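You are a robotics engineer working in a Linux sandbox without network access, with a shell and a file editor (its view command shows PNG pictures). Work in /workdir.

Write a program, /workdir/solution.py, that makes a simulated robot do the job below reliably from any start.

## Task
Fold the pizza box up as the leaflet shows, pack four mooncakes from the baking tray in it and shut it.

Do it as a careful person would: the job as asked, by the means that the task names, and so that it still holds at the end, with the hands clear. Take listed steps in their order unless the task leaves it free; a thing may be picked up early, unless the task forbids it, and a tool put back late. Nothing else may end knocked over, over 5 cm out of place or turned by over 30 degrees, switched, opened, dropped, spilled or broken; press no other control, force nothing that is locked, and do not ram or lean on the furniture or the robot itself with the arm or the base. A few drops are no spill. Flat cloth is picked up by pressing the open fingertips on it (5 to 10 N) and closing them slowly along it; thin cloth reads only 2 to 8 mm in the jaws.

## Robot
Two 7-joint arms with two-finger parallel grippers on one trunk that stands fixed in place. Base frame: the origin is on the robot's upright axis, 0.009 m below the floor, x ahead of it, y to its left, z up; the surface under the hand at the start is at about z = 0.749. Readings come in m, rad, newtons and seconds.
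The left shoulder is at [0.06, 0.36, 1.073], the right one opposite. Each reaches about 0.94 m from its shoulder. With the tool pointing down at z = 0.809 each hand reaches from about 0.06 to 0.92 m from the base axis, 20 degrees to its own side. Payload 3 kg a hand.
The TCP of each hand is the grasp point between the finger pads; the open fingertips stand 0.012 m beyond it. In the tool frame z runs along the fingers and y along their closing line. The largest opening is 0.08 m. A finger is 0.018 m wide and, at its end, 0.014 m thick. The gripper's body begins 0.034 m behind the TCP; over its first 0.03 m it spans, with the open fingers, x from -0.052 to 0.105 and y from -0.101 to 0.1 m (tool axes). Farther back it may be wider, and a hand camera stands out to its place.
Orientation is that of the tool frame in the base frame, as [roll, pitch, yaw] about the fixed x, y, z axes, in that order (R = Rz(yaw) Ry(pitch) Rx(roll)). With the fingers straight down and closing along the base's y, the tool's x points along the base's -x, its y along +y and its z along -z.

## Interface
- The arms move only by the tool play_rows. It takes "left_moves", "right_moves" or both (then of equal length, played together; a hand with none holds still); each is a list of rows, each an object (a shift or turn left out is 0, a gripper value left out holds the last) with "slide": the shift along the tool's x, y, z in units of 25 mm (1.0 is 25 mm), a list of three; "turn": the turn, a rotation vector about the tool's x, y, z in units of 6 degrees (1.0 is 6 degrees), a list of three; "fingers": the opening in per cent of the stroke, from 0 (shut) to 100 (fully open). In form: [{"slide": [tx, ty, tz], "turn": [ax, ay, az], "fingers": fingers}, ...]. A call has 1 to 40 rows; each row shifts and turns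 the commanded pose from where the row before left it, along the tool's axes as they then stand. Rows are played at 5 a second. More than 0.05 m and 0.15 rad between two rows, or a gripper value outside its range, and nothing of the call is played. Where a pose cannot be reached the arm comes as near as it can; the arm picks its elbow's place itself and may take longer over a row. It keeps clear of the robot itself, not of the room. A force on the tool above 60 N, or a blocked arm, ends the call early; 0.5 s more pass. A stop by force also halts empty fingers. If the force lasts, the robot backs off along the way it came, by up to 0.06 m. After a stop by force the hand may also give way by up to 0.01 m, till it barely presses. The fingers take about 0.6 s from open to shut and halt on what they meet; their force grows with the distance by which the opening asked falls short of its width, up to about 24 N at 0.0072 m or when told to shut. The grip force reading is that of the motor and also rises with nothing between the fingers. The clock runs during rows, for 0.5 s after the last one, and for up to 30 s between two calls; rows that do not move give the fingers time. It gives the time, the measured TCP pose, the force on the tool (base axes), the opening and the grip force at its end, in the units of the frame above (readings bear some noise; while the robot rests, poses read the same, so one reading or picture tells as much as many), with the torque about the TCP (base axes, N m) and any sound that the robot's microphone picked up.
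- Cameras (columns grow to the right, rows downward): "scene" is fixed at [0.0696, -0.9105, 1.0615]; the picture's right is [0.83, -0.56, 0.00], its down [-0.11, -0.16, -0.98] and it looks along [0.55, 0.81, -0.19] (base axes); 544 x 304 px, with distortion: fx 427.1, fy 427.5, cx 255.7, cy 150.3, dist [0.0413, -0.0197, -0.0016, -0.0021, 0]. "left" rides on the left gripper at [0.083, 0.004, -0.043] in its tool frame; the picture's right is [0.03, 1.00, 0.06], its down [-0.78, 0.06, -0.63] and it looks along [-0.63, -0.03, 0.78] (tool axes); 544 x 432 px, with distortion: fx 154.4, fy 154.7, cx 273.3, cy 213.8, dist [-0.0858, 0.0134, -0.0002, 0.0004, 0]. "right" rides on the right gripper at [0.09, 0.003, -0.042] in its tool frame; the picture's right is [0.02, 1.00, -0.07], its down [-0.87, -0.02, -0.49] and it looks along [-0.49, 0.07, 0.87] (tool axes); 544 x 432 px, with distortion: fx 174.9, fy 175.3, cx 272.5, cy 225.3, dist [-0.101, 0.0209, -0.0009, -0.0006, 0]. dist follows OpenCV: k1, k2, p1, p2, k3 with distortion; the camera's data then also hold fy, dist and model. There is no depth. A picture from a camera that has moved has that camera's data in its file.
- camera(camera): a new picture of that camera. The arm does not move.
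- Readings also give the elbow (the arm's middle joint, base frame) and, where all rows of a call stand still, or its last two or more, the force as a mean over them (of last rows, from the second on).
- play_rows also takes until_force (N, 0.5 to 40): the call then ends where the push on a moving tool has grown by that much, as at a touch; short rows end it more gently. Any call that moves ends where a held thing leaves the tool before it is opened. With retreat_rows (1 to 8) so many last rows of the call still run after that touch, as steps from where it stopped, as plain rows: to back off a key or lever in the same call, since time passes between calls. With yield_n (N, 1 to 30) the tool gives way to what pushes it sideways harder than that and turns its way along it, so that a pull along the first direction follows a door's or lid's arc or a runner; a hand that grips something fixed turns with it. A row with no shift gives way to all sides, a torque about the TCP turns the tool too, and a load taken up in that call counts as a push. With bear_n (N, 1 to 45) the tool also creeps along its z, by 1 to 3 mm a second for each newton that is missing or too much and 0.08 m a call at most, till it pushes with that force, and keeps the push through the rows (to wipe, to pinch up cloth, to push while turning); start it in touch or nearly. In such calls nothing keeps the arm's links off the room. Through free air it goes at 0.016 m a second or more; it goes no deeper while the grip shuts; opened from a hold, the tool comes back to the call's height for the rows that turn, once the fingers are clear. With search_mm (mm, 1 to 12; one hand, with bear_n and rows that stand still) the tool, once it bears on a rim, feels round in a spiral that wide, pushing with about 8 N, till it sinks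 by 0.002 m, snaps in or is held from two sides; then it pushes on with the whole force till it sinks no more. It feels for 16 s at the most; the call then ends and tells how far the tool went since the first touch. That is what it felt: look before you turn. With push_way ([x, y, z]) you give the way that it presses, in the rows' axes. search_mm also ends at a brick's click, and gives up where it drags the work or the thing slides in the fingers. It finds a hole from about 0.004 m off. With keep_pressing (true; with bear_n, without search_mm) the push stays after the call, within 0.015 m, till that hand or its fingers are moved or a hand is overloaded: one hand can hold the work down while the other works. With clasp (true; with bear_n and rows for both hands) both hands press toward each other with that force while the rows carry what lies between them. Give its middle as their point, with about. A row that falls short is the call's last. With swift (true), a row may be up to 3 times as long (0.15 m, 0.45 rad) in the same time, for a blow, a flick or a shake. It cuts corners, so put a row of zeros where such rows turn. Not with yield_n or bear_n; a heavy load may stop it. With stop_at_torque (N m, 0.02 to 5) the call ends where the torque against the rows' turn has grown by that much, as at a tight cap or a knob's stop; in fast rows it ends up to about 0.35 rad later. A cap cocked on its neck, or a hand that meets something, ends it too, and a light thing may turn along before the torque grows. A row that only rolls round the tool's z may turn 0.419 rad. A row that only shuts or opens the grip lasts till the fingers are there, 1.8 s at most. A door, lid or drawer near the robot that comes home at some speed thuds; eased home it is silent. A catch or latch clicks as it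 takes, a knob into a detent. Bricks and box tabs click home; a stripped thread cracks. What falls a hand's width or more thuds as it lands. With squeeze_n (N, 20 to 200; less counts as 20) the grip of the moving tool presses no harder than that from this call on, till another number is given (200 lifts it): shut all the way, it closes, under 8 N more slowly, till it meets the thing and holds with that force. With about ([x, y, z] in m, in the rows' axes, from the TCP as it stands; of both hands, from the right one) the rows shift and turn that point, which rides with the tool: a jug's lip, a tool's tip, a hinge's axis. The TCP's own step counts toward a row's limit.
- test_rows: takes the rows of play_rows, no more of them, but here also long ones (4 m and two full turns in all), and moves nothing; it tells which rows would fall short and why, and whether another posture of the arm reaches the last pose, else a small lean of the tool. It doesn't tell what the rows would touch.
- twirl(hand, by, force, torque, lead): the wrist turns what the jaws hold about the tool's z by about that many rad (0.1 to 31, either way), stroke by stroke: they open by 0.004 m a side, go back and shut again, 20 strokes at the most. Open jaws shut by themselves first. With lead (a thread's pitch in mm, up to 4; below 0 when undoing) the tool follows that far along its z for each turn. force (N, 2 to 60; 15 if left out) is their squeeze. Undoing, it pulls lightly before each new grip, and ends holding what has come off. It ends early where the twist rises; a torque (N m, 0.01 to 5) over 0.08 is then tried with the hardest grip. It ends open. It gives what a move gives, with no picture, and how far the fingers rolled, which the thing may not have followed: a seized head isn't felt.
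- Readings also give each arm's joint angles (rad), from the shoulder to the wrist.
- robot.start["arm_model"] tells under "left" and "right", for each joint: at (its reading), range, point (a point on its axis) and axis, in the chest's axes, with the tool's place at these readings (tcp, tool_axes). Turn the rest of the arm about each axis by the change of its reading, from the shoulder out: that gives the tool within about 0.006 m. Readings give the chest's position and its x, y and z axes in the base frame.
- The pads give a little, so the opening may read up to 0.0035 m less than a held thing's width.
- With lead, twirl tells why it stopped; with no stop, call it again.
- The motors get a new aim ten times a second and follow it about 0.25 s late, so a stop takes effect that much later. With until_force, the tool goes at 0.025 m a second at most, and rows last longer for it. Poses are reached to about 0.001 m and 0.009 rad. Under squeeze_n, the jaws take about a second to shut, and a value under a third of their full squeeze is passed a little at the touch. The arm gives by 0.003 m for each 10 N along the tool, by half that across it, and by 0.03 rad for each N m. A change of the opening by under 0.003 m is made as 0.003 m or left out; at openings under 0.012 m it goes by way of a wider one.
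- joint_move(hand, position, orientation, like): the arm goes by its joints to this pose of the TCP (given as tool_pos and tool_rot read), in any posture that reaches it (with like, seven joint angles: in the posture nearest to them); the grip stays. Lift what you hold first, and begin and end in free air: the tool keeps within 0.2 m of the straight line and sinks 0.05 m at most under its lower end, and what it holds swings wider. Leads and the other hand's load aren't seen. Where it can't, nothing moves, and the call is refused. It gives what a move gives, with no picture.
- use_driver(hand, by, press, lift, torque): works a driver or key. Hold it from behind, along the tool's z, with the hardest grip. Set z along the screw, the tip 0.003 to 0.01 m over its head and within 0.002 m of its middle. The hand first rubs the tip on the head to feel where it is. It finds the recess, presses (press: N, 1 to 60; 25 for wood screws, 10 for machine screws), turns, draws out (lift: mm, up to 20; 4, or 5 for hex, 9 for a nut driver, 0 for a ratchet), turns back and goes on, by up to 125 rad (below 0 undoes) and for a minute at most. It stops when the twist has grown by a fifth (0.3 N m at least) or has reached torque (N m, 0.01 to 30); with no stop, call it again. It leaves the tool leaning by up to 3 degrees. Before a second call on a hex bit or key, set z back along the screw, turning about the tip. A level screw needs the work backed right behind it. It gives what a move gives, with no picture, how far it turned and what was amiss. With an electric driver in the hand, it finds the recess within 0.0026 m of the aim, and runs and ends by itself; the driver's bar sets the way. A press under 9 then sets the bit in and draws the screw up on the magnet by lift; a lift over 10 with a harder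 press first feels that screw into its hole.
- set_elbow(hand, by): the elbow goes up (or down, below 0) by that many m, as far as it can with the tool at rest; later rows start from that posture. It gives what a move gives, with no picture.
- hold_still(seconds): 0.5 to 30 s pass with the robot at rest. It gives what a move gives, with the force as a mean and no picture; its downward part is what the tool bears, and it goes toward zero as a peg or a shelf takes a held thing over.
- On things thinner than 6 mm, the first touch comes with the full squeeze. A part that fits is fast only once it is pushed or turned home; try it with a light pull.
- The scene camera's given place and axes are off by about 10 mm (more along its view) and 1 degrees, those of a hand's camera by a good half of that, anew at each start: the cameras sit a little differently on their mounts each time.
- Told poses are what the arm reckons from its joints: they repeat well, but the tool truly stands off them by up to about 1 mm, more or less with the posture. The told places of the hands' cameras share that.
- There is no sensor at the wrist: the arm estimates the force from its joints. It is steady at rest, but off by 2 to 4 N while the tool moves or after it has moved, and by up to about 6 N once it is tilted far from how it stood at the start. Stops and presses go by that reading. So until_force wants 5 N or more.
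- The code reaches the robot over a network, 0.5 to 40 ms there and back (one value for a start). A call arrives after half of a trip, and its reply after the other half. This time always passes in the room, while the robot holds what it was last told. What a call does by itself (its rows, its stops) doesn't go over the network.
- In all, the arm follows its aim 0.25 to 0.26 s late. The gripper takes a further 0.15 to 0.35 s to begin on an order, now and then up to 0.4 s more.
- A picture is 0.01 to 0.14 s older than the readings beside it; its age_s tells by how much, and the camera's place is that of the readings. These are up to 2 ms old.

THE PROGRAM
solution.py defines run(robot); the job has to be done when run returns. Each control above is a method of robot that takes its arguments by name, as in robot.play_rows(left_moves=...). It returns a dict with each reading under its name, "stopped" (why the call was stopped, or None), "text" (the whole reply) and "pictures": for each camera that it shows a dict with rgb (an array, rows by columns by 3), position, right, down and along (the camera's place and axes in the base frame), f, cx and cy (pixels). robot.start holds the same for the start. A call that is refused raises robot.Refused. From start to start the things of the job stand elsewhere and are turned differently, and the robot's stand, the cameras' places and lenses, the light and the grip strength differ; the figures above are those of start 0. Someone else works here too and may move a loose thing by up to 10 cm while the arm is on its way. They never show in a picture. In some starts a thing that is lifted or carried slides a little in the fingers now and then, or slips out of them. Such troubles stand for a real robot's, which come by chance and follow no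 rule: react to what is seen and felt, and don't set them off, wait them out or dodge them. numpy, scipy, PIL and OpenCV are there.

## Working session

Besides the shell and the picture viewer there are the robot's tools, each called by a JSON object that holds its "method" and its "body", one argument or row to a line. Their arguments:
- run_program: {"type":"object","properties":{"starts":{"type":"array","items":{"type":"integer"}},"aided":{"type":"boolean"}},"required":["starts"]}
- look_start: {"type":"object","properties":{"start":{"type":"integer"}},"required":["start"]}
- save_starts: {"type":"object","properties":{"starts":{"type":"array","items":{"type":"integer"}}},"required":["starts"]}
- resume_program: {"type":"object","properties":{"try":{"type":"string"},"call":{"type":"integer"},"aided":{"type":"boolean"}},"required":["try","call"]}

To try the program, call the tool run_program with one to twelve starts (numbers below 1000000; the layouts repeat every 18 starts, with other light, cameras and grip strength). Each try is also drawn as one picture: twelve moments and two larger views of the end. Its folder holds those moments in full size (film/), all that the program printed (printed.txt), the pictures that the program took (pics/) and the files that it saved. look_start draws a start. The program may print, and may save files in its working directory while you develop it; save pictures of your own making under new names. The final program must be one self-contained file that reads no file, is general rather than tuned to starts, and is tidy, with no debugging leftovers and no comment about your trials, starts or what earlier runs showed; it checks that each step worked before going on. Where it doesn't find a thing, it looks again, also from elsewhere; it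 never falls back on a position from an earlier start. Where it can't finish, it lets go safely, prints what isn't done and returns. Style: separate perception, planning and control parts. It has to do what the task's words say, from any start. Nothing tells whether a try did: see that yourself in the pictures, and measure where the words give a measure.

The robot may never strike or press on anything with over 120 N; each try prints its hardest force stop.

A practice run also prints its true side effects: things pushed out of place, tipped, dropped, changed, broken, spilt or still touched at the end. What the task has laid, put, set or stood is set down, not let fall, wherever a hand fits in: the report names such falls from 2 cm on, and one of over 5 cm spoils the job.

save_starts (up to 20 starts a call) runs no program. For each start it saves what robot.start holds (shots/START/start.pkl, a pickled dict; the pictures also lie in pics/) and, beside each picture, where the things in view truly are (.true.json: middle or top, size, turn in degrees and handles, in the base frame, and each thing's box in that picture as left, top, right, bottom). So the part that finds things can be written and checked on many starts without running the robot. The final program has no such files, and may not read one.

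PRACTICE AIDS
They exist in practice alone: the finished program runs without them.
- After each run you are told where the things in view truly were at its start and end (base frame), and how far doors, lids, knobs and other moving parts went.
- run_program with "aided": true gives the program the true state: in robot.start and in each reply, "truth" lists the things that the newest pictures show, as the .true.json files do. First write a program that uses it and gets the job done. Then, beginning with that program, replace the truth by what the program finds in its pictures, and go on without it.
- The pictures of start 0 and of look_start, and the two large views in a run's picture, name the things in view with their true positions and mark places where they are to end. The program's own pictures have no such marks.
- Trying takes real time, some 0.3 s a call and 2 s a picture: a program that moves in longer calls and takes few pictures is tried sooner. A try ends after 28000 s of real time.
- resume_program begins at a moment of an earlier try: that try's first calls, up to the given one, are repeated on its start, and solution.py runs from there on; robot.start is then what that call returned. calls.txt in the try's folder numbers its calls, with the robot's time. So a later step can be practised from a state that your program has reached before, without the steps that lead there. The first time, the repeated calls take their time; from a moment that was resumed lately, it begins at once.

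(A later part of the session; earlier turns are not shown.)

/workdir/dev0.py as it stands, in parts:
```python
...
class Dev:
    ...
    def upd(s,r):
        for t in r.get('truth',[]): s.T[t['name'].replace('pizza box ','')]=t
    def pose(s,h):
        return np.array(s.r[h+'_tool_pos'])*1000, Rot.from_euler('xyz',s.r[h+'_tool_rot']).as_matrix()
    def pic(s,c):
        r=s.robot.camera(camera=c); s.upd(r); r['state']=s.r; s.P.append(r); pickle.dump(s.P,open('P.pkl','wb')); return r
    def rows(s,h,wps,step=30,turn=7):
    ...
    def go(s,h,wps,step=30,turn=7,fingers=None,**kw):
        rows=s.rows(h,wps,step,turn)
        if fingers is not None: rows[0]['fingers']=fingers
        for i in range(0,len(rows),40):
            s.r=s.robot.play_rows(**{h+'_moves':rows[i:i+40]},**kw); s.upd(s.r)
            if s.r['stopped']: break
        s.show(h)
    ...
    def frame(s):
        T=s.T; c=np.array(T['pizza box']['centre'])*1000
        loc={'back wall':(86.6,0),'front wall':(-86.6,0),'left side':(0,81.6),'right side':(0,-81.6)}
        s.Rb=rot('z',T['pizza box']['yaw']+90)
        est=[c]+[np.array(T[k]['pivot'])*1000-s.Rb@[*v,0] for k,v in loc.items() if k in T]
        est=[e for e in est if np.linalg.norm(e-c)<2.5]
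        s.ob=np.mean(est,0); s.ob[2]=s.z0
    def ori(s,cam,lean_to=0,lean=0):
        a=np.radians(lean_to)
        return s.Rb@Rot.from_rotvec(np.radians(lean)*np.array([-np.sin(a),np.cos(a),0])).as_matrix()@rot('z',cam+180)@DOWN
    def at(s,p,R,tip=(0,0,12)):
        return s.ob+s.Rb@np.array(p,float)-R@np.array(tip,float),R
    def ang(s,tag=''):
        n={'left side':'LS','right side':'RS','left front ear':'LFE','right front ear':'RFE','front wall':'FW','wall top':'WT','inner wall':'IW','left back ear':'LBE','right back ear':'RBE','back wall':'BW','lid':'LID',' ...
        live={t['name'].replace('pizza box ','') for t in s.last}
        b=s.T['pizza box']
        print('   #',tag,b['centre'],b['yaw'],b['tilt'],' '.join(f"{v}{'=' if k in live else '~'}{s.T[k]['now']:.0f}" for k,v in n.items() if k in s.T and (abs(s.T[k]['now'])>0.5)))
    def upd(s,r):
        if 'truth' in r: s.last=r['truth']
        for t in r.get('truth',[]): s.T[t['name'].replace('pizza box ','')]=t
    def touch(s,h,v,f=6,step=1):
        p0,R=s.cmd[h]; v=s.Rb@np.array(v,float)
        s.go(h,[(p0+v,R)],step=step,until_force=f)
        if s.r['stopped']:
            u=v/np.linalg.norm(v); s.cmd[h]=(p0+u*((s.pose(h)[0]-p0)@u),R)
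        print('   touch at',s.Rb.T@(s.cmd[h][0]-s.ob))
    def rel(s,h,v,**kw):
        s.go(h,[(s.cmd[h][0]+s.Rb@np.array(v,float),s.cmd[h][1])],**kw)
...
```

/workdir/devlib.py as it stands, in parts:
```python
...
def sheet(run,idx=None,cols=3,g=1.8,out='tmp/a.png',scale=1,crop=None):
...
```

{"method": "run_program", "body": {
  "starts": [0],
  "aided": true
}}

```text
start 0: the program ran to its end; ended at 11 s after 7 calls; force stops 0; side effects: none; picture: runs/005_start0/film.png
truly, at the start (base frame, m): pizza box middle [0.562, -0.139, 0.75], turned -159.0 degrees; mooncake middle [0.57, 0.201, 0.764], turned 138.0 degrees; pizza box inside top [0.562, -0.141, 0.752], turned -159.0 degrees; mooncake middle [0.432, 0.214, 0.764], turned 69.0 degrees; mooncake middle [0.504, 0.127, 0.764], turned -104.0 degrees; mooncake middle [0.471, 0.26, 0.764], turned -56.0 degrees; pizza box left back ear middle [0.699, -0.205, 0.75], turned to 0.0 degrees (shut 90.0, open 0.0); pizza box back wall middle [0.601, -0.243, 0.75], turned to -0.0 degrees (shut 90.0, open 0.0); pizza box left side middle [0.661, -0.102, 0.75], turned to 0.0 degrees (shut 90.0, open 0.0); box leaflet middle [0.809, -0.042, 0.882], turned -80.0 degrees; pizza box left lid wing middle [0.729, -0.311, 0.75], turned to 0.0 degrees (shut 90.0, open 0.0); pizza box lid middle [0.638, -0.342, 0.75], turned to 0.0 degrees (shut 90.0, open 0.0); pizza box right back ear middle [0.502, -0.279, 0.75], turned to 0.0 degrees (shut 90.0, open 0.0); pizza box right side middle [0.463, -0.176, 0.75], turned to 0.0 degrees (shut 90.0, open 0.0); pizza box left front ear middle [0.621, 0.003, 0.75], turned to -0.0 degrees (shut 90.0, open 0.0); pizza box front wall middle [0.523, -0.035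, 0.75], turned to -0.0 degrees (shut 90.0, open 0.0)
truly, at the end (base frame, m): pizza box middle [0.562, -0.139, 0.75], turned -159.0 degrees; mooncake middle [0.57, 0.201, 0.764], turned 138.0 degrees; pizza box inside top [0.562, -0.141, 0.752], turned -159.0 degrees; mooncake middle [0.432, 0.214, 0.764], turned 69.0 degrees; mooncake middle [0.504, 0.127, 0.764], turned -104.0 degrees; mooncake middle [0.471, 0.26, 0.764], turned -56.0 degrees; pizza box front wall middle [0.523, -0.035, 0.75], turned to -0.0 degrees (shut 90.0, open 0.0); pizza box wall top middle [0.513, -0.01, 0.75], turned to -0.0 degrees (shut 90.0, open 0.0); pizza box right side middle [0.463, -0.176, 0.75], turned to 0.0 degrees (shut 90.0, open 0.0); pizza box inner wall middle [0.504, 0.015, 0.75], turned to 0.0 degrees (shut 90.0, open 0.0); pizza box right front ear middle [0.423, -0.071, 0.75], turned to -0.0 degrees (shut 90.0, open 0.0); pizza box back wall middle [0.601, -0.243, 0.75], turned to -0.0 degrees (shut 90.0, open 0.0); pizza box right back ear middle [0.502, -0.279, 0.75], turned to 0.0 degrees (shut 90.0, open 0.0); pizza box left front ear middle [0.621, 0.003, 0.75], turned to -0.0 degrees (shut 90.0, open 0.0); pizza box left side middle [0.661, -0.102, 0.75], turned to 0.0 degrees (shut 90.0, open 0.0); pizza box left back ear middle [0.699, -0.205, 0.75], turned to 0.0 degrees (shut 90.0, open 0.0)
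truly, parts that move: pizza box left back ear turns from 90 (shut) to 0 (open) degrees: 0 at the start, 0 to 0 on the way, 0 at the end; pizza box back wall turns from 90 (shut) to 0 (open) degrees: -0 at the start, -0 to -0 on the way, -0 at the end; pizza box left side turns from 90 (shut) to 0 (open) degrees: 0 at the start, 0 to 0 on the way, 0 at the end; pizza box left lid wing turns from 90 (shut) to 0 (open) degrees: 0 at the start, 0 to 0 on the way, 0 at the end; pizza box lid turns from 90 (shut) to 0 (open) degrees: 0 at the start, 0 to 0 on the way, 0 at the end; pizza box right back ear turns from 90 (shut) to 0 (open) degrees: 0 at the start, 0 to 0 on the way, 0 at the end; pizza box right side turns from 90 (shut) to 0 (open) degrees: 0 at the start, 0 to 0 on the way, 0 at the end; pizza box left front ear turns from 90 (shut) to 0 (open) degrees: -0 at the start, -0 to -0 on the way, -0 at the end
8, 29, 30, 31, 32, 33, 34, 35, 36, 37, 38, 39 (row 23: the arm would meet the other arm; short by 0.003 m and 0.0 rad; no clear posture reaches the last pose from here; it does with the tool turned by [-0.524, 0.0, 0.0] rad about the base axes)', 'left hand would fall short': 'row 23, 24, 25, 26, 27, 28, 29, 30, 31, 32, 33, 34, 35, 36, 37, 38, 39 (row 23: the arm would meet the other arm; short by 0.003 m and 0.0 rad; no clear posture reaches the last pose from here; it does with the tool turned by [-0.524, 0.0, 0.0] rad about the base axes)'}
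{'stopped': None, 'text': 'left hand would fall short: row 36, 37, 38, 39 (row 36: the arm would meet the other arm; short by 0.007 m and 0.0 rad; no clear posture reaches the last pose from here; it does with the tool turned by [-0.192, -0.175, 0.07] rad about the base axes)', 'left hand would fall short': 'row 36, 37, 38, 39 (row 36: the arm would meet the other arm; short by 0.007 m and 0.0 rad; no clear posture reaches the last pose from here; it does with the tool turned by [-0.192, -0.175, 0.07] rad about the base axes)'}
{'stopped': None, 'text': 'left hand would fall short: row 33, 34, 35, 36, 37, 38, 39 (row 33: the arm would meet the other arm; short by 0.005 m and 0.0 rad; no clear posture reaches the last pose from here; it does with the tool turned by [-0.262, 0.0, 0.0] rad about the base axes)', 'left hand would fall short': 'row 33, 34, 35, 36, 37, 38, 39 (row 33: the arm would meet the other arm; short by 0.005 m and 0.0 rad; no clear posture reaches the last pose from here; it does with the tool turned by [-0.262, 0.0, 0.0] rad about the base axes)'}
11.4 l [-34.    1.   10.5] err [-4.   1.  -1.5] F [-12.   -1.    1.8]  
time: 11.4
left_tool_pos: [0.521, -0.066, 0.8605]
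left_tool_rot: [-3.14, 0.009, 1.567]
left_ft_force: [-1.0, 12.0, 1.8]
left_ft_torque: [-0.74, 0.06, -0.02]
left_gripper_width: 0.0799
left_finger_force: 0.0
left_joint angles: [0.04, 0.689, 0.763, 1.89, -0.634, 0.817, -0.433]
left_elbow: [0.3051, 0.2931, 1.2791]
right_tool_pos: [0.5205, -0.1695, 0.8611]
right_tool_rot: [3.138, 0.009, -1.574]
right_ft_force: [1.4, -9.7, -3.1]
right_ft_torque: [0.28, 0.01, -0.05]
right_gripper_width: 0.0799
right_finger_force: 0.2
right_joint angles: [0.119, 0.232, 0.26, 2.405, -0.099, 0.513, -1.107]
right_elbow: [0.2072, -0.321, 1.3621]
left joints allow a turn about the tool's z of: [3.491, -0.175]
chest position: [-0.0001, -0.0, 1.0732]
chest axes: [[1.0, 0.0, 0.0], [0.0, 1.0, 0.0], [0.0, 0.0, 1.0]]
```

```bash
cd /workdir; head -8 runs/004*/calls.txt; cat dev0.py > solution.py; cat >> solution.py <<'EOF'
def run(robot):
    d=Dev(robot); d.z0=749.1; d.frame()
    def test(h,wps,**kw):
        c=d.cmd[h]; rows=d.rows(h,wps,**kw); d.cmd[h]=c
        r=robot.test_rows(**{h+'_moves':rows}); print(r['text'])
    print(robot.start['text'])
    p,R=d.cmd['left']
    test('left',[(p+[0,0,-100],R)])
    test('left',[(p+[100,0,0],R)])
EOF
```

```text
1 4.5 s play_rows
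2 7.0 s play_rows
3 7.8 s play_rows
4 11.5 s play_rows
5 14.2 s play_rows
6 14.9 s play_rows
7 15.0 s camera
8 15.0 s camera
```

{"method": "resume_program", "body": {
  "try": "004_start0",
  "call": 4,
  "aided": true
}}

```text
start 0: the program ran to its end; ended at 12 s after 2 calls; force stops 0; side effects: cake box is still touched; picture: runs/006_start0/film.png
truly, at the start (base frame, m): pizza box middle [0.562, -0.139, 0.75], turned -159.0 degrees; mooncake middle [0.57, 0.201, 0.764], turned 138.0 degrees; pizza box inside top [0.562, -0.141, 0.752], turned -159.0 degrees; mooncake middle [0.432, 0.214, 0.764], turned 69.0 degrees; mooncake middle [0.504, 0.127, 0.764], turned -104.0 degrees; mooncake middle [0.471, 0.26, 0.764], turned -56.0 degrees; pizza box left back ear middle [0.699, -0.205, 0.75], turned to 0.0 degrees (shut 90.0, open 0.0); pizza box back wall middle [0.601, -0.243, 0.75], turned to -0.0 degrees (shut 90.0, open 0.0); pizza box left side middle [0.661, -0.102, 0.75], turned to 0.0 degrees (shut 90.0, open 0.0); box leaflet middle [0.809, -0.042, 0.882], turned -80.0 degrees; pizza box left lid wing middle [0.729, -0.311, 0.75], turned to 0.0 degrees (shut 90.0, open 0.0); pizza box lid middle [0.638, -0.342, 0.75], turned to 0.0 degrees (shut 90.0, open 0.0); pizza box right back ear middle [0.502, -0.279, 0.75], turned to 0.0 degrees (shut 90.0, open 0.0); pizza box right side middle [0.463, -0.176, 0.75], turned to 0.0 degrees (shut 90.0, open 0.0); pizza box left front ear middle [0.621, 0.003, 0.75], turned to -0.0 degrees (shut 90.0, open 0.0); pizza box front wall middle [0.523, -0.035, 0.75], turned to -0.0 degrees (shut 90.0, open 0.0)
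truly, at the end (base frame, m): pizza box middle [0.562, -0.139, 0.75], turned -159.0 degrees; mooncake middle [0.57, 0.201, 0.764], turned 138.0 degrees; pizza box inside top [0.563, -0.141, 0.752], turned -159.0 degrees; mooncake middle [0.432, 0.214, 0.764], turned 69.0 degrees; mooncake middle [0.504, 0.127, 0.764], turned -104.0 degrees; mooncake middle [0.471, 0.26, 0.764], turned -56.0 degrees; pizza box back wall middle [0.601, -0.243, 0.75], turned to 0.0 degrees (shut 90.0, open 0.0); pizza box left back ear middle [0.7, -0.205, 0.75], turned to 0.0 degrees (shut 90.0, open 0.0); pizza box right back ear middle [0.502, -0.279, 0.75], turned to 0.0 degrees (shut 90.0, open 0.0); pizza box left side middle [0.661, -0.102, 0.75], turned to 0.0 degrees (shut 90.0, open 0.0); pizza box right side middle [0.463, -0.176, 0.75], turned to 0.0 degrees (shut 90.0, open 0.0); pizza box right front ear middle [0.424, -0.071, 0.75], turned to 0.0 degrees (shut 90.0, open 0.0); pizza box lid middle [0.638, -0.342, 0.75], turned to -0.0 degrees (shut 90.0, open 0.0); pizza box front wall middle [0.523, -0.035, 0.75], turned to -0.0 degrees (shut 90.0, open 0.0); pizza box wall top middle [0.513, -0.01, 0.75], turned to -0.0 degrees (shut 90.0, open 0.0); pizza box inner wall middle [0.504, 0.015, 0.75], turned to -0.0 degrees (shut 90.0, open 0.0)
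truly, parts that move: pizza box left back ear turns from 90 (shut) to 0 (open) degrees: 0 at the start, 0 to 0 on the way, 0 at the end; pizza box back wall turns from 90 (shut) to 0 (open) degrees: -0 at the start, -0 to -0 on the way, 0 at the end; pizza box left side turns from 90 (shut) to 0 (open) degrees: 0 at the start, 0 to 0 on the way, 0 at the end; pizza box left lid wing turns from 90 (shut) to 0 (open) degrees: 0 at the start, 0 to 0 on the way, 0 at the end; pizza box lid turns from 90 (shut) to 0 (open) degrees: 0 at the start, 0 to 0 on the way, -0 at the end; pizza box right back ear turns from 90 (shut) to 0 (open) degrees: 0 at the start, 0 to 0 on the way, 0 at the end; pizza box right side turns from 90 (shut) to 0 (open) degrees: 0 at the start, 0 to 0 on the way, 0 at the end; pizza box left front ear turns from 90 (shut) to 0 (open) degrees: -0 at the start, -0 to -0 on the way, -0 at the end
time: 11.5
left_tool_pos: [0.4595, -0.1109, 0.8754]
left_tool_rot: [3.039, 0.002, 2.002]
left_ft_force: [0.3, 0.4, 1.1]
left_ft_torque: [-0.12, 0.06, 0.04]
left_gripper_width: 0.0799
left_finger_force: 0.2
left_joint angles: [0.564, 0.485, 0.333, 1.97, -0.389, 0.716, 0.014]
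left_elbow: [0.2281, 0.2212, 1.3159]
left hand out of reach, approached as far as the arm can: row 16 (row 16: the arm would meet the other arm; short by 0.024 m and 0.07 rad)
right_tool_pos: [0.5834, -0.1954, 0.766]
right_tool_rot: [3.141, 0.345, -1.204]
right_ft_force: [-4.4, 1.0, 10.4]
right_ft_torque: [-0.21, 0.08, 0.16]
right_gripper_width: 0.04
right_finger_force: 0.1
right_joint angles: [-0.129, 0.62, 0.368, 2.143, 0.274, 0.492, -2.004]
right_elbow: [0.3078, -0.363, 1.285]
left joints allow a turn about the tool's z of: [0.0, -1.222]
chest position: [-0.0004, -0.0, 1.0732]
chest axes: [[1.0, -0.0001, 0.0003], [0.0001, 1.0, -0.0001], [-0.0003, 0.0001, 1.0]]
left hand would fall short: row 1, 2, 3, 4 (row 1: the arm would meet the other arm; short by 0.019 m and 0.0 rad; another posture of the arm reaches the last pose)
left hand would fall short: row 1, 2, 3, 4 (row 1: the arm would meet the other arm; short by 0.025 m and 0.0 rad; no clear posture reaches the last pose from here; it does with the tool turned by [-0.471, -0.209, -0.052] rad about the base axes)
```

```bash
cd /workdir; cat >> dev0.py <<'EOF'
    def show(s,h):
        p,R=s.pose(h); B=s.Rb.T
        ex=[l[:150] for l in s.r['text'].split('\n') if not l.startswith(('time','left_','right_','chest','left joints','right joints'))]
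        print(s.r['time'],h[0],B@(p-s.ob),'err',B@(p-s.cmd[h][0]),'F',B@s.r[h+'_ft_force'],*ex)
EOF
cat dev0.py > solution.py; cat >> solution.py <<'EOF'
def run(robot):
    d=Dev(robot); d.z0=749.1; d.frame()
    Rr=d.ori(0,0,18)
    d.go('right',[d.at([65,0,100],Rr)],fingers=50)
    d.r=robot.joint_move(hand='right',position=d.r['right_tool_pos'],orientation=d.r['right_tool_rot'],like=[-0.9,1.0,1.1,2.1,-0.5,0.7,-1.5]); print(d.r['text'])
    d.cmd['right']=d.pose('right')
    d.go('right',[d.at([65,0,8],Rr,(9,0,12))],fingers=50)
    d.touch('right',[0,0,-10]); d.rel('right',[0,0,-6])
    Rl=d.ori(180,-90,6); tip=(0,40,12)
    if (d.Rb.T@Rl@[0,1,0])[1]>0: tip=(0,-40,12)
    d.go('left',[d.at([-45,-137,100],Rl,tip),d.at([-45,-137,6],Rl,tip)])
    if np.linalg.norm(d.pose('left')[0]-d.cmd['left'][0])>5: return
    d.touch('left',[0,0,-10]); d.rel('left',[0,0,0.3]); d.pic('left');d.pic('right')
    d.touch('left',[0,12,0],f=5,step=0.5); d.ang()
    p=d.Rb.T@(d.cmd['left'][0]+Rl@tip-d.ob); print(p)
    r=abs(p[1])-81.6-1
    for a in (5,10,20,30,45,60):
        d.go('left',[d.at([-45,-81.6-r*np.cos(np.radians(a)),p[2]+r*np.sin(np.radians(a))-a/30],Rl,tip)],step=2); d.ang(a)
    d.pic('left');d.pic('right')
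    d.rel('left',[0,-40,0],step=5); d.ang('free')
    d.go('left',[d.at([-45,-155,70],Rl,tip)])
    Rl=d.ori(180)
    d.go('left',[d.at([-45,-155,70],Rl)],fingers=0)
    d.go('left',[d.at([-45,-155,6],Rl)])
    d.go('left',[d.at([-45,-125,8],Rl),d.at([-45,-105,25],Rl)],step=5);d.ang('push')
    d.rel('left',[0,-40,0],step=8); d.ang('free')
    for y,z in ((-90,30),(-75,30),(-60,26),(-50,18)):
        d.go('left',[d.at([-45,y,z],Rl)],step=5);d.ang('push')
        d.go('left',[d.at([-45,-140,30],Rl)],step=10); d.ang('free')
    d.r=robot.hold_still(seconds=10);d.upd(d.r);d.ang('10s')
    d.pic('left');d.pic('right')
EOF
```

```text
(no output)
```

{"method": "run_program", "body": {
  "starts": [0],
  "aided": true
}}

```text
start 0: the program ran to its end; ended at 74 s after 36 calls; force stops 0; side effects: cake box is still touched; picture: runs/007_start0/film.png
truly, at the start (base frame, m): pizza box middle [0.562, -0.139, 0.75], turned -159.0 degrees; mooncake middle [0.57, 0.201, 0.764], turned 138.0 degrees; pizza box inside top [0.562, -0.141, 0.752], turned -159.0 degrees; mooncake middle [0.432, 0.214, 0.764], turned 69.0 degrees; mooncake middle [0.504, 0.127, 0.764], turned -104.0 degrees; mooncake middle [0.471, 0.26, 0.764], turned -56.0 degrees; pizza box left back ear middle [0.699, -0.205, 0.75], turned to 0.0 degrees (shut 90.0, open 0.0); pizza box back wall middle [0.601, -0.243, 0.75], turned to -0.0 degrees (shut 90.0, open 0.0); pizza box left side middle [0.661, -0.102, 0.75], turned to 0.0 degrees (shut 90.0, open 0.0); box leaflet middle [0.809, -0.042, 0.882], turned -80.0 degrees; pizza box left lid wing middle [0.729, -0.311, 0.75], turned to 0.0 degrees (shut 90.0, open 0.0); pizza box lid middle [0.638, -0.342, 0.75],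 turned to 0.0 degrees (shut 90.0, open 0.0); pizza box right back ear middle [0.502, -0.279, 0.75], turned to 0.0 degrees (shut 90.0, open 0.0); pizza box right side middle [0.463, -0.176, 0.75], turned to 0.0 degrees (shut 90.0, open 0.0); pizza box left front ear middle [0.621, 0.003, 0.75], turned to -0.0 degrees (shut 90.0, open 0.0); pizza box front wall middle [0.523, -0.035, 0.75], turned to -0.0 degrees (shut 90.0, open 0.0)
truly, at the end (base frame, m): pizza box middle [0.564, -0.139, 0.75], turned -160.0 degrees; mooncake middle [0.57, 0.201, 0.764], turned 138.0 degrees; pizza box inside top [0.564, -0.14, 0.752], turned -160.0 degrees; mooncake middle [0.432, 0.214, 0.764], turned 69.0 degrees; mooncake middle [0.504, 0.127, 0.764], turned -104.0 degrees; mooncake middle [0.471, 0.26, 0.764], turned -56.0 degrees; pizza box back wall middle [0.602, -0.243, 0.75], turned to -0.0 degrees (shut 90.0, open 0.0); pizza box right side middle [0.464, -0.175, 0.75], turned to 0.0 degrees (shut 90.0, open 0.0); pizza box right front ear middle [0.426, -0.07, 0.75], turned to -0.0 degrees (shut 90.0, open 0.0); pizza box right back ear middle [0.503, -0.279, 0.75], turned to 0.0 degrees (shut 90.0, open 0.0); pizza box left back ear middle [0.701, -0.205, 0.75], turned to 0.0 degrees (shut 90.0, open 0.0); pizza box left side middle [0.663, -0.102, 0.75], turned to 0.0 degrees (shut 90.0, open 0.0); pizza box lid middle [0.639, -0.342, 0.75], turned to 0.0 degrees (shut 90.0, open 0.0); pizza box front wall middle [0.525, -0.035, 0.75], turned to 0.0 degrees (shut 90.0, open 0.0); pizza box wall top middle [0.516, -0.009, 0.75], turned to -0.0 degrees (shut 90.0, open 0.0); pizza box right lid wing middle [0.55, -0.378, 0.75], turned to 0.0 degrees (shut 90.0, open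 0.0)
truly, parts that move: pizza box left back ear turns from 90 (shut) to 0 (open) degrees: 0 at the start, 0 to 0 on the way, 0 at the end; pizza box back wall turns from 90 (shut) to 0 (open) degrees: -0 at the start, -0 to -0 on the way, -0 at the end; pizza box left side turns from 90 (shut) to 0 (open) degrees: 0 at the start, 0 to 0 on the way, 0 at the end; pizza box left lid wing turns from 90 (shut) to 0 (open) degrees: 0 at the start, 0 to 0 on the way, 0 at the end; pizza box lid turns from 90 (shut) to 0 (open) degrees: 0 at the start, 0 to 0 on the way, 0 at the end; pizza box right back ear turns from 90 (shut) to 0 (open) degrees: 0 at the start, 0 to 0 on the way, 0 at the end; pizza box right side turns from 90 (shut) to 0 (open) degrees: 0 at the start, 0 to 0 on the way, 0 at the end; pizza box left front ear turns from 90 (shut) to 0 (open) degrees: -0 at the start, -0 to -0 on the way, -0 at the end
.5  17.6]
17.7 l [-45.5 -98.9  17.7] err [-0.5 -0.4 -0.2] F [-0.5 -0.  -0.7]
22.6 l [-46.1 -89.   17.7] err [-1.1 -2.5 -0.2] F [ 0.3 -0.8  0.3] stopped in row 22 (left hand): the force on the tool changed by as much as was asked; the commanded pose now lies on the row's line, as far along as t
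   touch at [-45.  -89.   17.9]
   #  [0.563, -0.139, 0.75] -160.0 0 
[ -45.  -127.5    1.8]
23.5 l [-46.2 -88.3  20.2] err [-1.2 -0.5 -1.4] F [ 0.6  0.2 -1.3]
   # 5 [0.563, -0.139, 0.75] -160.0 0 
24.4 l [-45.4 -87.8  23.9] err [-0.4 -0.4 -1.5] F [ 0.3  0.6 -0.8]
   # 10 [0.563, -0.139, 0.75] -160.0 0 
25.7 l [-45.5 -85.8  31.7] err [-0.5 -0.5 -0.9] F [-0.1  0.6 -0.8]
   # 20 [0.563, -0.139, 0.75] -160.0 0 
27.1 l [-46.  -82.1  37.7] err [-1.  -0.1 -1.7] F [-0.1 -0.1 -1.4]
   # 30 [0.563, -0.139, 0.75] -160.0 0 
28.8 l [-45.1 -75.2  46.4] err [-0.1 -0.4 -1.8] F [-1.4 -1.3 -0.8]
   # 45 [0.563, -0.139, 0.75] -160.0 0 
30.5 l [-45.6 -65.3  53.3] err [-0.6  0.3 -1.5] F [-1.4 -1.3 -1.2]
   # 60 [0.563, -0.139, 0.75] -160.0 0 
32.7 l [ -45.9 -106.1   53.5] err [-0.9 -0.6 -1.3] F [-0.1  1.   0.3]
   # free [0.563, -0.139, 0.75] -160.0 0 
33.6 l [ -46.  -116.7   84.4] err [-1.  -0.2 -1.7] F [ 0.8  0.2 -0.7]
35.0 l [ -45.7 -155.4   80. ] err [-0.7 -0.4 -2. ] F [-1.6 -0.2  0. ]
36.1 l [ -45.6 -155.    16.6] err [-0.6  0.  -1.4] F [-0.8 -0.1  0.6]
39.3 l [ -45.7 -105.4   35.2] err [-0.7 -0.4 -1.8] F [-0.3 -2.  -0.4]
   # push [0.564, -0.139, 0.75] -160.0 0 
40.8 l [ -45.7 -145.    34.9] err [-0.7  0.  -2.1] F [-0.1  1.7  1. ]
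   # free [0.564, -0.139, 0.75] -160.0 0 
43.7 l [-45.5 -90.   39.6] err [-0.5  0.  -2.4] F [-0.2 -2.  -0.2]
   # push [0.564, -0.139, 0.75] -160.0 0 
45.2 l [ -46.  -139.8   40.5] err [-1.   0.2 -1.5] F [-0.6  0.1  0.7]
   # free [0.564, -0.139, 0.75] -160.0 0 
48.5 l [-45.4 -75.8  39.9] err [-0.4 -0.8 -2.1] F [-0.9 -1.6  0.3]
   # push [0.564, -0.139, 0.75] -160.0 0 
50.5 l [ -46.  -141.    39.9] err [-1.  -1.  -2.1] F [-0.8  0.5  0.9]
   # free [0.564, -0.139, 0.75] -160.0 0 
54.4 l [-45.1 -60.9  36.5] err [-0.1 -0.9 -1.5] F [-0.6 -1.7  0. ]
   # push [0.564, -0.139, 0.75] -160.0 0 
56.7 l [ -45.7 -141.4   40.2] err [-0.7 -1.4 -1.8] F [-0.2  0.5 -0.1]
   # free [0.564, -0.139, 0.75] -160.0 0 
61.0 l [-45.2 -51.5  29.1] err [-0.2 -1.5 -0.9] F [-0.2 -0.5  1. ]
   # push [0.564, -0.139, 0.75] -160.0 0 
63.6 l [ -45.4 -141.4   40.7] err [-0.4 -1.4 -1.3] F [-0.6  1.5  0.2]
   # free [0.564, -0.139, 0.75] -160.0 0 
   # 10s [0.564, -0.139, 0.75] -160.0 0
```

```bash
cd /workdir; head -27 runs/007*/printed.txt | tail -15 | cut -c1-130; python3 -c "
from devlib import *
P=sheet(7,[0,1],cols=2,scale=1.5)
"
```

```text
right_ft_force: [0.8, 0.5, -1.1]
right_ft_torque: [-0.07, 0.11, 0.19]
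right_gripper_width: 0.04
right_finger_force: 0.0
right_joint angles: [-0.923, 0.855, 1.154, 2.149, -0.677, 0.794, -1.307]
right_elbow: [0.2771, -0.522, 1.255]
chest position: [-0.0002, -0.0, 1.0732]
chest axes: [[1.0, -0.0001, 0.0001], [0.0001, 1.0, 0.0], [-0.0001, 0.0, 1.0]]
7.3 r [59.1 -0.9 21.5] err [-1.1 -0.9 -0.7] F [-0.6 -0.3 -1.5]
9.5 r [60.2 -0.5 17.2] err [ 0.1 -0.5  5. ] F [ 0.5 -1.  -0.7] stopped in row 8 (right hand): the force on the tool changed by as 
   touch at [60.1 -0.  17.2]
10.2 r [60.2 -0.3 16.9] err [ 0.  -0.3  5.7] F [ 0.6 -5.1 14.1]
14.7 l [-46.  -98.4  21.7] err [-1.   0.  -0.4] F [-0.4  0.1  0.4]
16.9 l [-45.6 -98.9  17.6] err [-0.6 -0.5  5.5] F [-0.7 -0.2 -0.4] stopped in row 9 (left hand): the force on the tool changed by 
   touch at [-45.  -98.5  17.6]
```

View /workdir/tmp/a.png

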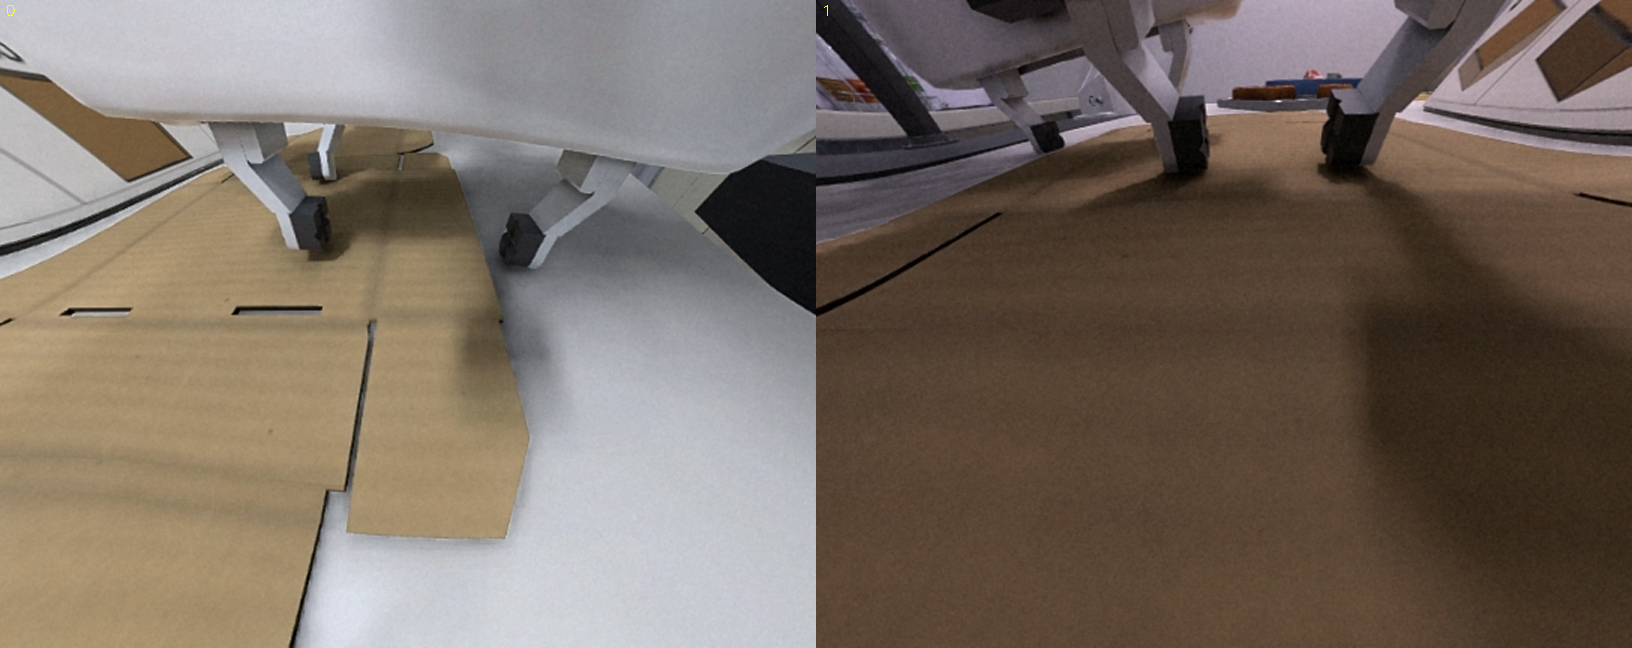

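```bash
cd /workdir; cat >> dev0.py <<'EOF'
    def ang(s,tag=''):
        n={'left side':'LS','right side':'RS','left front ear':'LFE','right front ear':'RFE','front wall':'FW','wall top':'WT','inner wall':'IW','left back ear':'LBE','right back ear':'RBE','back wall':'BW','lid':'LID','left lid wing':'LW','right lid wing':'RW','lid flap':'FL'}
        live={t['name'].replace('pizza box ','') for t in s.last}
        b=s.T['pizza box']
        return ' '.join(map(str,['#',np.round(s.Rb.T@(np.array(b['centre'])*1000-s.ob)).astype(int),b['yaw'],b['tilt'],' '.join(f"{v}{'=' if k in live else '~'}{s.T[k]['now']:.0f}" for k,v in n.items() if k in s.T and (abs(s.T[k]['now'])>0.5))]))
    def show(s,h):
        p,R=s.pose(h); B=s.Rb.T
        ex=[l[:130] for l in s.r['text'].split('\n') if not l.startswith(('time','left_','right_','chest','left joints','right joints'))]
        f=lambda v:','.join(f'{x:.1f}' for x in v)
        print(s.r['time'],h[0],f(B@(p-s.ob)),'e',f(B@(p-s.cmd[h][0])),'F',f(B@s.r[h+'_ft_force']),s.ang(),*ex)
EOF
cat dev0.py > solution.py; cat >> solution.py <<'EOF'
def run(robot):
    d=Dev(robot); d.z0=749.1; d.frame()
    Rr=d.ori(0,0,18)
    d.go('right',[d.at([65,0,8],Rr,(9,0,12))],fingers=100)
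    d.go('right',[d.at([65,0,-6],Rr,(9,0,12))],step=3)
    Rl=d.ori(180,-90,4); tip=(0,40,12)
    if (d.Rb.T@Rl@[0,1,0])[1]>0: tip=(0,-40,12)
    d.go('left',[d.at([-45,-137,100],Rl,tip),d.at([-45,-137,6],Rl,tip)])
    d.go('left',[d.at([-45,-135,0.5],Rl,tip)],step=2)
    d.pic('left')
    d.go('left',[d.at([-45,-127,0.5],Rl,tip)],step=2)
    r=45
    for a in (5,10,20,30,45,60):
        d.go('left',[d.at([-45,-81.6-r*np.cos(np.radians(a)),0.5+r*np.sin(np.radians(a))-a/30],Rl,tip)],step=2)
    d.pic('left');d.pic('right')
    if d.T['right side']['now']<10: return
    d.rel('left',[0,-40,0],step=5)
    d.go('left',[d.at([-45,-155,70],Rl,tip)])
    Rl=d.ori(180)
    d.go('left',[d.at([-45,-155,70],Rl)],fingers=0)
    d.go('left',[d.at([-45,-155,6],Rl)])
    d.go('left',[d.at([-45,-125,8],Rl),d.at([-45,-105,25],Rl)],step=5)
    d.rel('left',[0,-40,0],step=8)
    for y,z in ((-90,30),(-75,30),(-60,26),(-50,18)):
        d.go('left',[d.at([-45,y,z],Rl)],step=5)
        d.go('left',[d.at([-45,-140,30],Rl)],step=10)
    d.r=robot.hold_still(seconds=10);d.upd(d.r);d.show('left')
    d.pic('left');d.pic('right')
EOF
```

```text
(no output)
```

{"method": "resume_program", "body": {
  "try": "007_start0",
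  "call": 2,
  "aided": true
}}

```text
start 0: the program ran to its end; ended at 24 s after 14 calls; force stops 0; side effects: cake box is still touched; picture: runs/008_start0/film.png
truly, at the start (base frame, m): pizza box middle [0.562, -0.139, 0.75], turned -159.0 degrees; mooncake middle [0.57, 0.201, 0.764], turned 138.0 degrees; pizza box inside top [0.562, -0.141, 0.752], turned -159.0 degrees; mooncake middle [0.432, 0.214, 0.764], turned 69.0 degrees; mooncake middle [0.504, 0.127, 0.764], turned -104.0 degrees; mooncake middle [0.471, 0.26, 0.764], turned -56.0 degrees; pizza box left back ear middle [0.699, -0.205, 0.75], turned to 0.0 degrees (shut 90.0, open 0.0); pizza box back wall middle [0.601, -0.243, 0.75], turned to -0.0 degrees (shut 90.0, open 0.0); pizza box left side middle [0.661, -0.102, 0.75], turned to 0.0 degrees (shut 90.0, open 0.0); box leaflet middle [0.809, -0.042, 0.882], turned -80.0 degrees; pizza box left lid wing middle [0.729, -0.311, 0.75], turned to 0.0 degrees (shut 90.0, open 0.0); pizza box lid middle [0.638, -0.342, 0.75], turned to 0.0 degrees (shut 90.0, open 0.0); pizza box right back ear middle [0.502, -0.279, 0.75], turned to 0.0 degrees (shut 90.0, open 0.0); pizza box right side middle [0.463, -0.176, 0.75], turned to 0.0 degrees (shut 90.0, open 0.0); pizza box left front ear middle [0.621, 0.003, 0.75], turned to -0.0 degrees (shut 90.0, open 0.0); pizza box front wall middle [0.523, -0.035, 0.75], turned to -0.0 degrees (shut 90.0, open 0.0)
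truly, at the end (base frame, m): pizza box middle [0.563, -0.139, 0.75], turned -159.0 degrees; mooncake middle [0.57, 0.201, 0.764], turned 138.0 degrees; pizza box inside top [0.563, -0.14, 0.752], turned -159.0 degrees; mooncake middle [0.432, 0.214, 0.764], turned 69.0 degrees; mooncake middle [0.504, 0.127, 0.764], turned -104.0 degrees; mooncake middle [0.471, 0.26, 0.764], turned -56.0 degrees; pizza box back wall middle [0.602, -0.242, 0.75], turned to 0.0 degrees (shut 90.0, open 0.0); pizza box right side middle [0.464, -0.176, 0.751], turned to 0.4 degrees (shut 90.0, open 0.0); pizza box right front ear middle [0.425, -0.071, 0.751], turned to 0.0 degrees (shut 90.0, open 0.0); pizza box front wall middle [0.524, -0.035, 0.75], turned to 0.0 degrees (shut 90.0, open 0.0); pizza box left back ear middle [0.7, -0.205, 0.75], turned to 0.0 degrees (shut 90.0, open 0.0); pizza box right back ear middle [0.503, -0.279, 0.751], turned to 0.0 degrees (shut 90.0, open 0.0); pizza box left side middle [0.662, -0.102, 0.75], turned to 0.0 degrees (shut 90.0, open 0.0); pizza box wall top middle [0.514, -0.009, 0.75], turned to -0.0 degrees (shut 90.0, open 0.0); pizza box inner wall middle [0.505, 0.016, 0.75], turned to -0.0 degrees (shut 90.0, open 0.0); pizza box lid middle [0.639, -0.341, 0.75], turned to -0.0 degrees (shut 90.0, open 0.0)
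truly, parts that move: pizza box left back ear turns from 90 (shut) to 0 (open) degrees: 0 at the start, 0 to 0 on the way, 0 at the end; pizza box back wall turns from 90 (shut) to 0 (open) degrees: -0 at the start, -0 to -0 on the way, 0 at the end; pizza box left side turns from 90 (shut) to 0 (open) degrees: 0 at the start, 0 to 0 on the way, 0 at the end; pizza box left lid wing turns from 90 (shut) to 0 (open) degrees: 0 at the start, 0 to 0 on the way, 0 at the end; pizza box lid turns from 90 (shut) to 0 (open) degrees: 0 at the start, 0 to 0 on the way, -0 at the end; pizza box right back ear turns from 90 (shut) to 0 (open) degrees: 0 at the start, 0 to 0 on the way, 0 at the end; pizza box right side turns from 90 (shut) to 0 (open) degrees: 0 at the start, 0 to 6.1 on the way, 0.4 at the end; pizza box left front ear turns from 90 (shut) to 0 (open) degrees: -0 at the start, -0 to -0 on the way, -0 at the end
7.2 r 59.2,0.2,21.1 e -0.9,0.2,-1.1 F -0.6,-0.2,-1.4 # [0 0 1] -159.0 0 
8.8 r 59.6,0.3,16.6 e -0.6,0.3,8.4 F 0.1,-7.5,22.9 # [0 0 1] -159.0 0 
13.3 l -45.4,-98.2,20.5 e -0.4,-0.2,-0.3 F -0.4,-0.2,0.8 # [0 0 1] -159.0 0 
14.4 l -46.2,-96.3,15.7 e -1.2,-0.3,0.4 F -0.8,-1.4,3.3 # [0 0 1] -159.0 0 
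15.8 l -46.0,-89.1,15.5 e -1.0,-1.2,0.2 F -0.6,-4.2,3.0 # [0 0 1] -159.0 0 
16.7 l -45.9,-88.9,17.7 e -0.9,-1.5,-1.3 F -1.2,-4.5,-1.6 # [0 0 1] -159.0 0 RS=2
17.6 l -46.0,-88.7,21.1 e -1.0,-1.8,-1.6 F -0.7,-5.0,-2.9 # [1 1 1] -159.0 0 RS=6
18.9 l -45.6,-84.6,30.1 e -0.6,0.3,0.1 F 0.4,-0.9,-0.9 # [1 1 1] -159.0 0 
20.3 l -45.4,-82.1,36.6 e -0.4,-0.6,-0.2 F 0.1,-0.9,-1.5 # [1 1 1] -159.0 0 
22.0 l -45.1,-74.9,45.8 e -0.1,-0.5,0.2 F -0.7,-1.6,-1.2 # [1 1 1] -159.0 0 
23.7 l -45.7,-65.5,52.2 e -0.7,-0.4,-0.0 F -0.6,-1.4,-0.9 # [1 1 1] -159.0 0
```

```bash
cd /workdir; cat dev0.py > solution.py; cat >> solution.py <<'EOF'
def run(robot):
    d=Dev(robot); d.z0=749.1; d.frame()
    Rr=d.ori(0,0,18)
    d.go('right',[d.at([72,0,8],Rr,(9,0,12))],fingers=100)
    d.go('right',[d.at([72,0,-8],Rr,(9,0,12))],step=3)
    Rl=d.ori(-90); tip=(-9,0,12); X=-65
    d.go('left',[d.at([X,-137,100],Rl,tip),d.at([X,-137,6],Rl,tip)],fingers=0)
    d.go('left',[d.at([X,-135,0.],Rl,tip)],step=2)
    d.pic('left')
    d.go('left',[d.at([X,-125.5,0.],Rl,tip)],step=2)
    r=43.5
    for a in (5,10,15,20,30,45,60):
        d.go('left',[d.at([X,-81.6-r*np.cos(np.radians(a)),r*np.sin(np.radians(a))],Rl,tip)],step=2)
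    d.pic('left');d.pic('right')
    if d.T['right side']['now']<10: return
    d.rel('left',[0,-45,0],step=5)
    d.go('left',[d.at([X,-145,4],Rl,tip)])
    d.go('left',[d.at([X,-116,6],Rl,tip),d.at([X,-96,25],Rl,tip)],step=5)
    d.rel('left',[0,-40,0],step=8)
    for y,z in ((-82,30),(-66,30),(-56,24),(-48,16)):
        d.go('left',[d.at([X,y,z],Rl,tip)],step=5)
        d.go('left',[d.at([X,-130,30],Rl,tip)],step=10)
    d.r=robot.hold_still(seconds=10);d.upd(d.r);d.show('left')
    d.pic('left');d.pic('right')
EOF
```

```text
(no output)
```

{"method": "resume_program", "body": {
  "try": "007_start0",
  "call": 2,
  "aided": true
}}

```text
start 0: the program ran to its end; ended at 25 s after 15 calls; force stops 0; side effects: cake box is still touched; picture: runs/009_start0/film.png
truly, at the start (base frame, m): pizza box middle [0.562, -0.139, 0.75], turned -159.0 degrees; mooncake middle [0.57, 0.201, 0.764], turned 138.0 degrees; pizza box inside top [0.562, -0.141, 0.752], turned -159.0 degrees; mooncake middle [0.432, 0.214, 0.764], turned 69.0 degrees; mooncake middle [0.504, 0.127, 0.764], turned -104.0 degrees; mooncake middle [0.471, 0.26, 0.764], turned -56.0 degrees; pizza box left back ear middle [0.699, -0.205, 0.75], turned to 0.0 degrees (shut 90.0, open 0.0); pizza box back wall middle [0.601, -0.243, 0.75], turned to -0.0 degrees (shut 90.0, open 0.0); pizza box left side middle [0.661, -0.102, 0.75], turned to 0.0 degrees (shut 90.0, open 0.0); box leaflet middle [0.809, -0.042, 0.882], turned -80.0 degrees; pizza box left lid wing middle [0.729, -0.311, 0.75], turned to 0.0 degrees (shut 90.0, open 0.0); pizza box lid middle [0.638, -0.342, 0.75], turned to 0.0 degrees (shut 90.0, open 0.0); pizza box right back ear middle [0.502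, -0.279, 0.75], turned to 0.0 degrees (shut 90.0, open 0.0); pizza box right side middle [0.463, -0.176, 0.75], turned to 0.0 degrees (shut 90.0, open 0.0); pizza box left front ear middle [0.621, 0.003, 0.75], turned to -0.0 degrees (shut 90.0, open 0.0); pizza box front wall middle [0.523, -0.035, 0.75], turned to -0.0 degrees (shut 90.0, open 0.0)
truly, at the end (base frame, m): pizza box middle [0.564, -0.139, 0.75], turned -159.0 degrees; mooncake middle [0.57, 0.201, 0.764], turned 138.0 degrees; pizza box inside top [0.564, -0.14, 0.752], turned -159.0 degrees; mooncake middle [0.432, 0.214, 0.764], turned 69.0 degrees; mooncake middle [0.504, 0.127, 0.764], turned -104.0 degrees; mooncake middle [0.471, 0.26, 0.764], turned -56.0 degrees; pizza box back wall middle [0.602, -0.242, 0.75], turned to 0.0 degrees (shut 90.0, open 0.0); pizza box right front ear middle [0.425, -0.07, 0.751], turned to -0.0 degrees (shut 90.0, open 0.0); pizza box right side middle [0.465, -0.176, 0.751], turned to 1.0 degrees (shut 90.0, open 0.0); pizza box left back ear middle [0.701, -0.205, 0.75], turned to 0.0 degrees (shut 90.0, open 0.0); pizza box right back ear middle [0.503, -0.279, 0.751], turned to 0.0 degrees (shut 90.0, open 0.0); pizza box left side middle [0.662, -0.102, 0.75], turned to 0.0 degrees (shut 90.0, open 0.0); pizza box front wall middle [0.525, -0.035, 0.75], turned to 0.0 degrees (shut 90.0, open 0.0); pizza box wall top middle [0.515, -0.009, 0.75], turned to -0.0 degrees (shut 90.0, open 0.0); pizza box lid middle [0.639, -0.341, 0.75], turned to -0.0 degrees (shut 90.0, open 0.0); pizza box inner wall middle [0.506, 0.016, 0.75], turned to -0.0 degrees (shut 90.0, open 0.0)
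truly, parts that move: pizza box left back ear turns from 90 (shut) to 0 (open) degrees: 0 at the start, 0 to 0 on the way, 0 at the end; pizza box back wall turns from 90 (shut) to 0 (open) degrees: -0 at the start, -0 to -0 on the way, 0 at the end; pizza box left side turns from 90 (shut) to 0 (open) degrees: 0 at the start, 0 to 0 on the way, 0 at the end; pizza box left lid wing turns from 90 (shut) to 0 (open) degrees: 0 at the start, 0 to 0 on the way, 0 at the end; pizza box lid turns from 90 (shut) to 0 (open) degrees: 0 at the start, 0 to 0 on the way, -0 at the end; pizza box right back ear turns from 90 (shut) to 0 (open) degrees: 0 at the start, 0 to 0 on the way, 0 at the end; pizza box right side turns from 90 (shut) to 0 (open) degrees: 0 at the start, 0 to 2.3 on the way, 1 at the end; pizza box left front ear turns from 90 (shut) to 0 (open) degrees: -0 at the start, -0 to -0 on the way, -0 at the end
7.2 r 66.1,-0.5,21.5 e -1.0,-0.5,-0.7 F 0.2,-0.5,-1.1 # [0 0 1] -159.0 0 
9.0 r 66.4,-0.2,16.6 e -0.7,-0.2,10.4 F -0.5,-8.9,28.4 # [0 0 1] -159.0 0 
13.7 l -65.2,-146.7,17.1 e -0.2,-0.7,-0.9 F -0.7,-1.2,0.5 # [0 0 1] -159.0 0 
15.0 l -65.2,-143.7,12.4 e -0.2,0.3,0.4 F -0.1,0.3,2.6 # [0 0 1] -159.0 0 
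16.6 l -65.4,-137.0,12.3 e -0.4,-2.5,0.3 F -0.9,-7.1,3.5 # [1 1 1] -159.0 0 
17.5 l -65.8,-136.0,14.3 e -0.8,-2.0,-1.5 F -0.4,-5.6,-0.9 # [1 1 1] -160.0 0 RS=2
18.4 l -65.6,-133.0,19.2 e -0.6,0.4,-0.4 F -1.0,-1.2,-0.7 # [1 1 1] -160.0 0 RS=1
19.3 l -65.4,-132.1,23.1 e -0.4,0.5,-0.2 F -0.9,0.5,-1.1 # [1 1 1] -160.0 0 RS=1
20.4 l -65.4,-131.3,26.6 e -0.4,0.2,-0.3 F -0.8,0.4,-1.1 # [1 1 1] -160.0 0 RS=1
21.7 l -65.6,-127.9,33.1 e -0.6,0.4,-0.6 F -1.2,-0.6,-1.0 # [1 1 1] -160.0 0 RS=1
23.4 l -65.2,-121.2,42.7 e -0.2,0.2,-0.1 F -0.7,-0.1,-1.3 # [1 1 1] -160.0 0 RS=1
25.2 l -65.4,-111.6,50.0 e -0.4,0.8,0.3 F -0.6,-0.3,0.0 # [1 2 1] -159.0 0 RS=1
```

```bash
cd /workdir; cat dev0.py > solution.py; cat >> solution.py <<'EOF'
def run(robot):
    d=Dev(robot); d.z0=749.1; d.frame()
    Rl=d.ori(180,-90,2.5); tip=(0,40,12); X=-45
    if (d.Rb.T@Rl@[0,1,0])[1]>0: tip=(0,-40,12)
    d.go('left',[d.at([X,-137,100],Rl,tip),d.at([X,-137,6],Rl,tip)])
    d.go('left',[d.at([X,-135,0.],Rl,tip)],step=2)
    d.pic('left')
    d.go('left',[d.at([X,-125,0.],Rl,tip)],step=2)
    r=43
    d.go('left',[d.at([X,-81.6-r*np.cos(np.radians(a)),r*np.sin(np.radians(a))],d.ori(180,-90,2.5+a/4),tip) for a in (7,14,22,30)],step=20)
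    d.go('left',[d.at([X,-81.6-r*np.cos(np.radians(a)),r*np.sin(np.radians(a))],d.ori(180,-90,2.5+a/4),tip) for a in (40,50,60)],step=20)
    d.pic('left');d.pic('right')
    if d.T['right side']['now']<10: return
    d.rel('left',[0,-45,20],step=5)
    Rl=d.ori(-90); tip=(-9,0,12); X=-65
    d.go('left',[d.at([X,-145,70],Rl,tip)],fingers=0)
    d.go('left',[d.at([X,-145,4],Rl,tip)])
    d.go('left',[d.at([X,-116,6],Rl,tip),d.at([X,-96,25],Rl,tip)],step=5)
    d.rel('left',[0,-40,0],step=8)
    for y,z in ((-82,30),(-66,30),(-56,24),(-48,16)):
        d.go('left',[d.at([X,y,z],Rl,tip)],step=5)
        d.go('left',[d.at([X,-130,30],Rl,tip)],step=10)
    d.r=robot.hold_still(seconds=10);d.upd(d.r);d.show('left')
    d.pic('left');d.pic('right')
EOF
```

```text
(no output)
```

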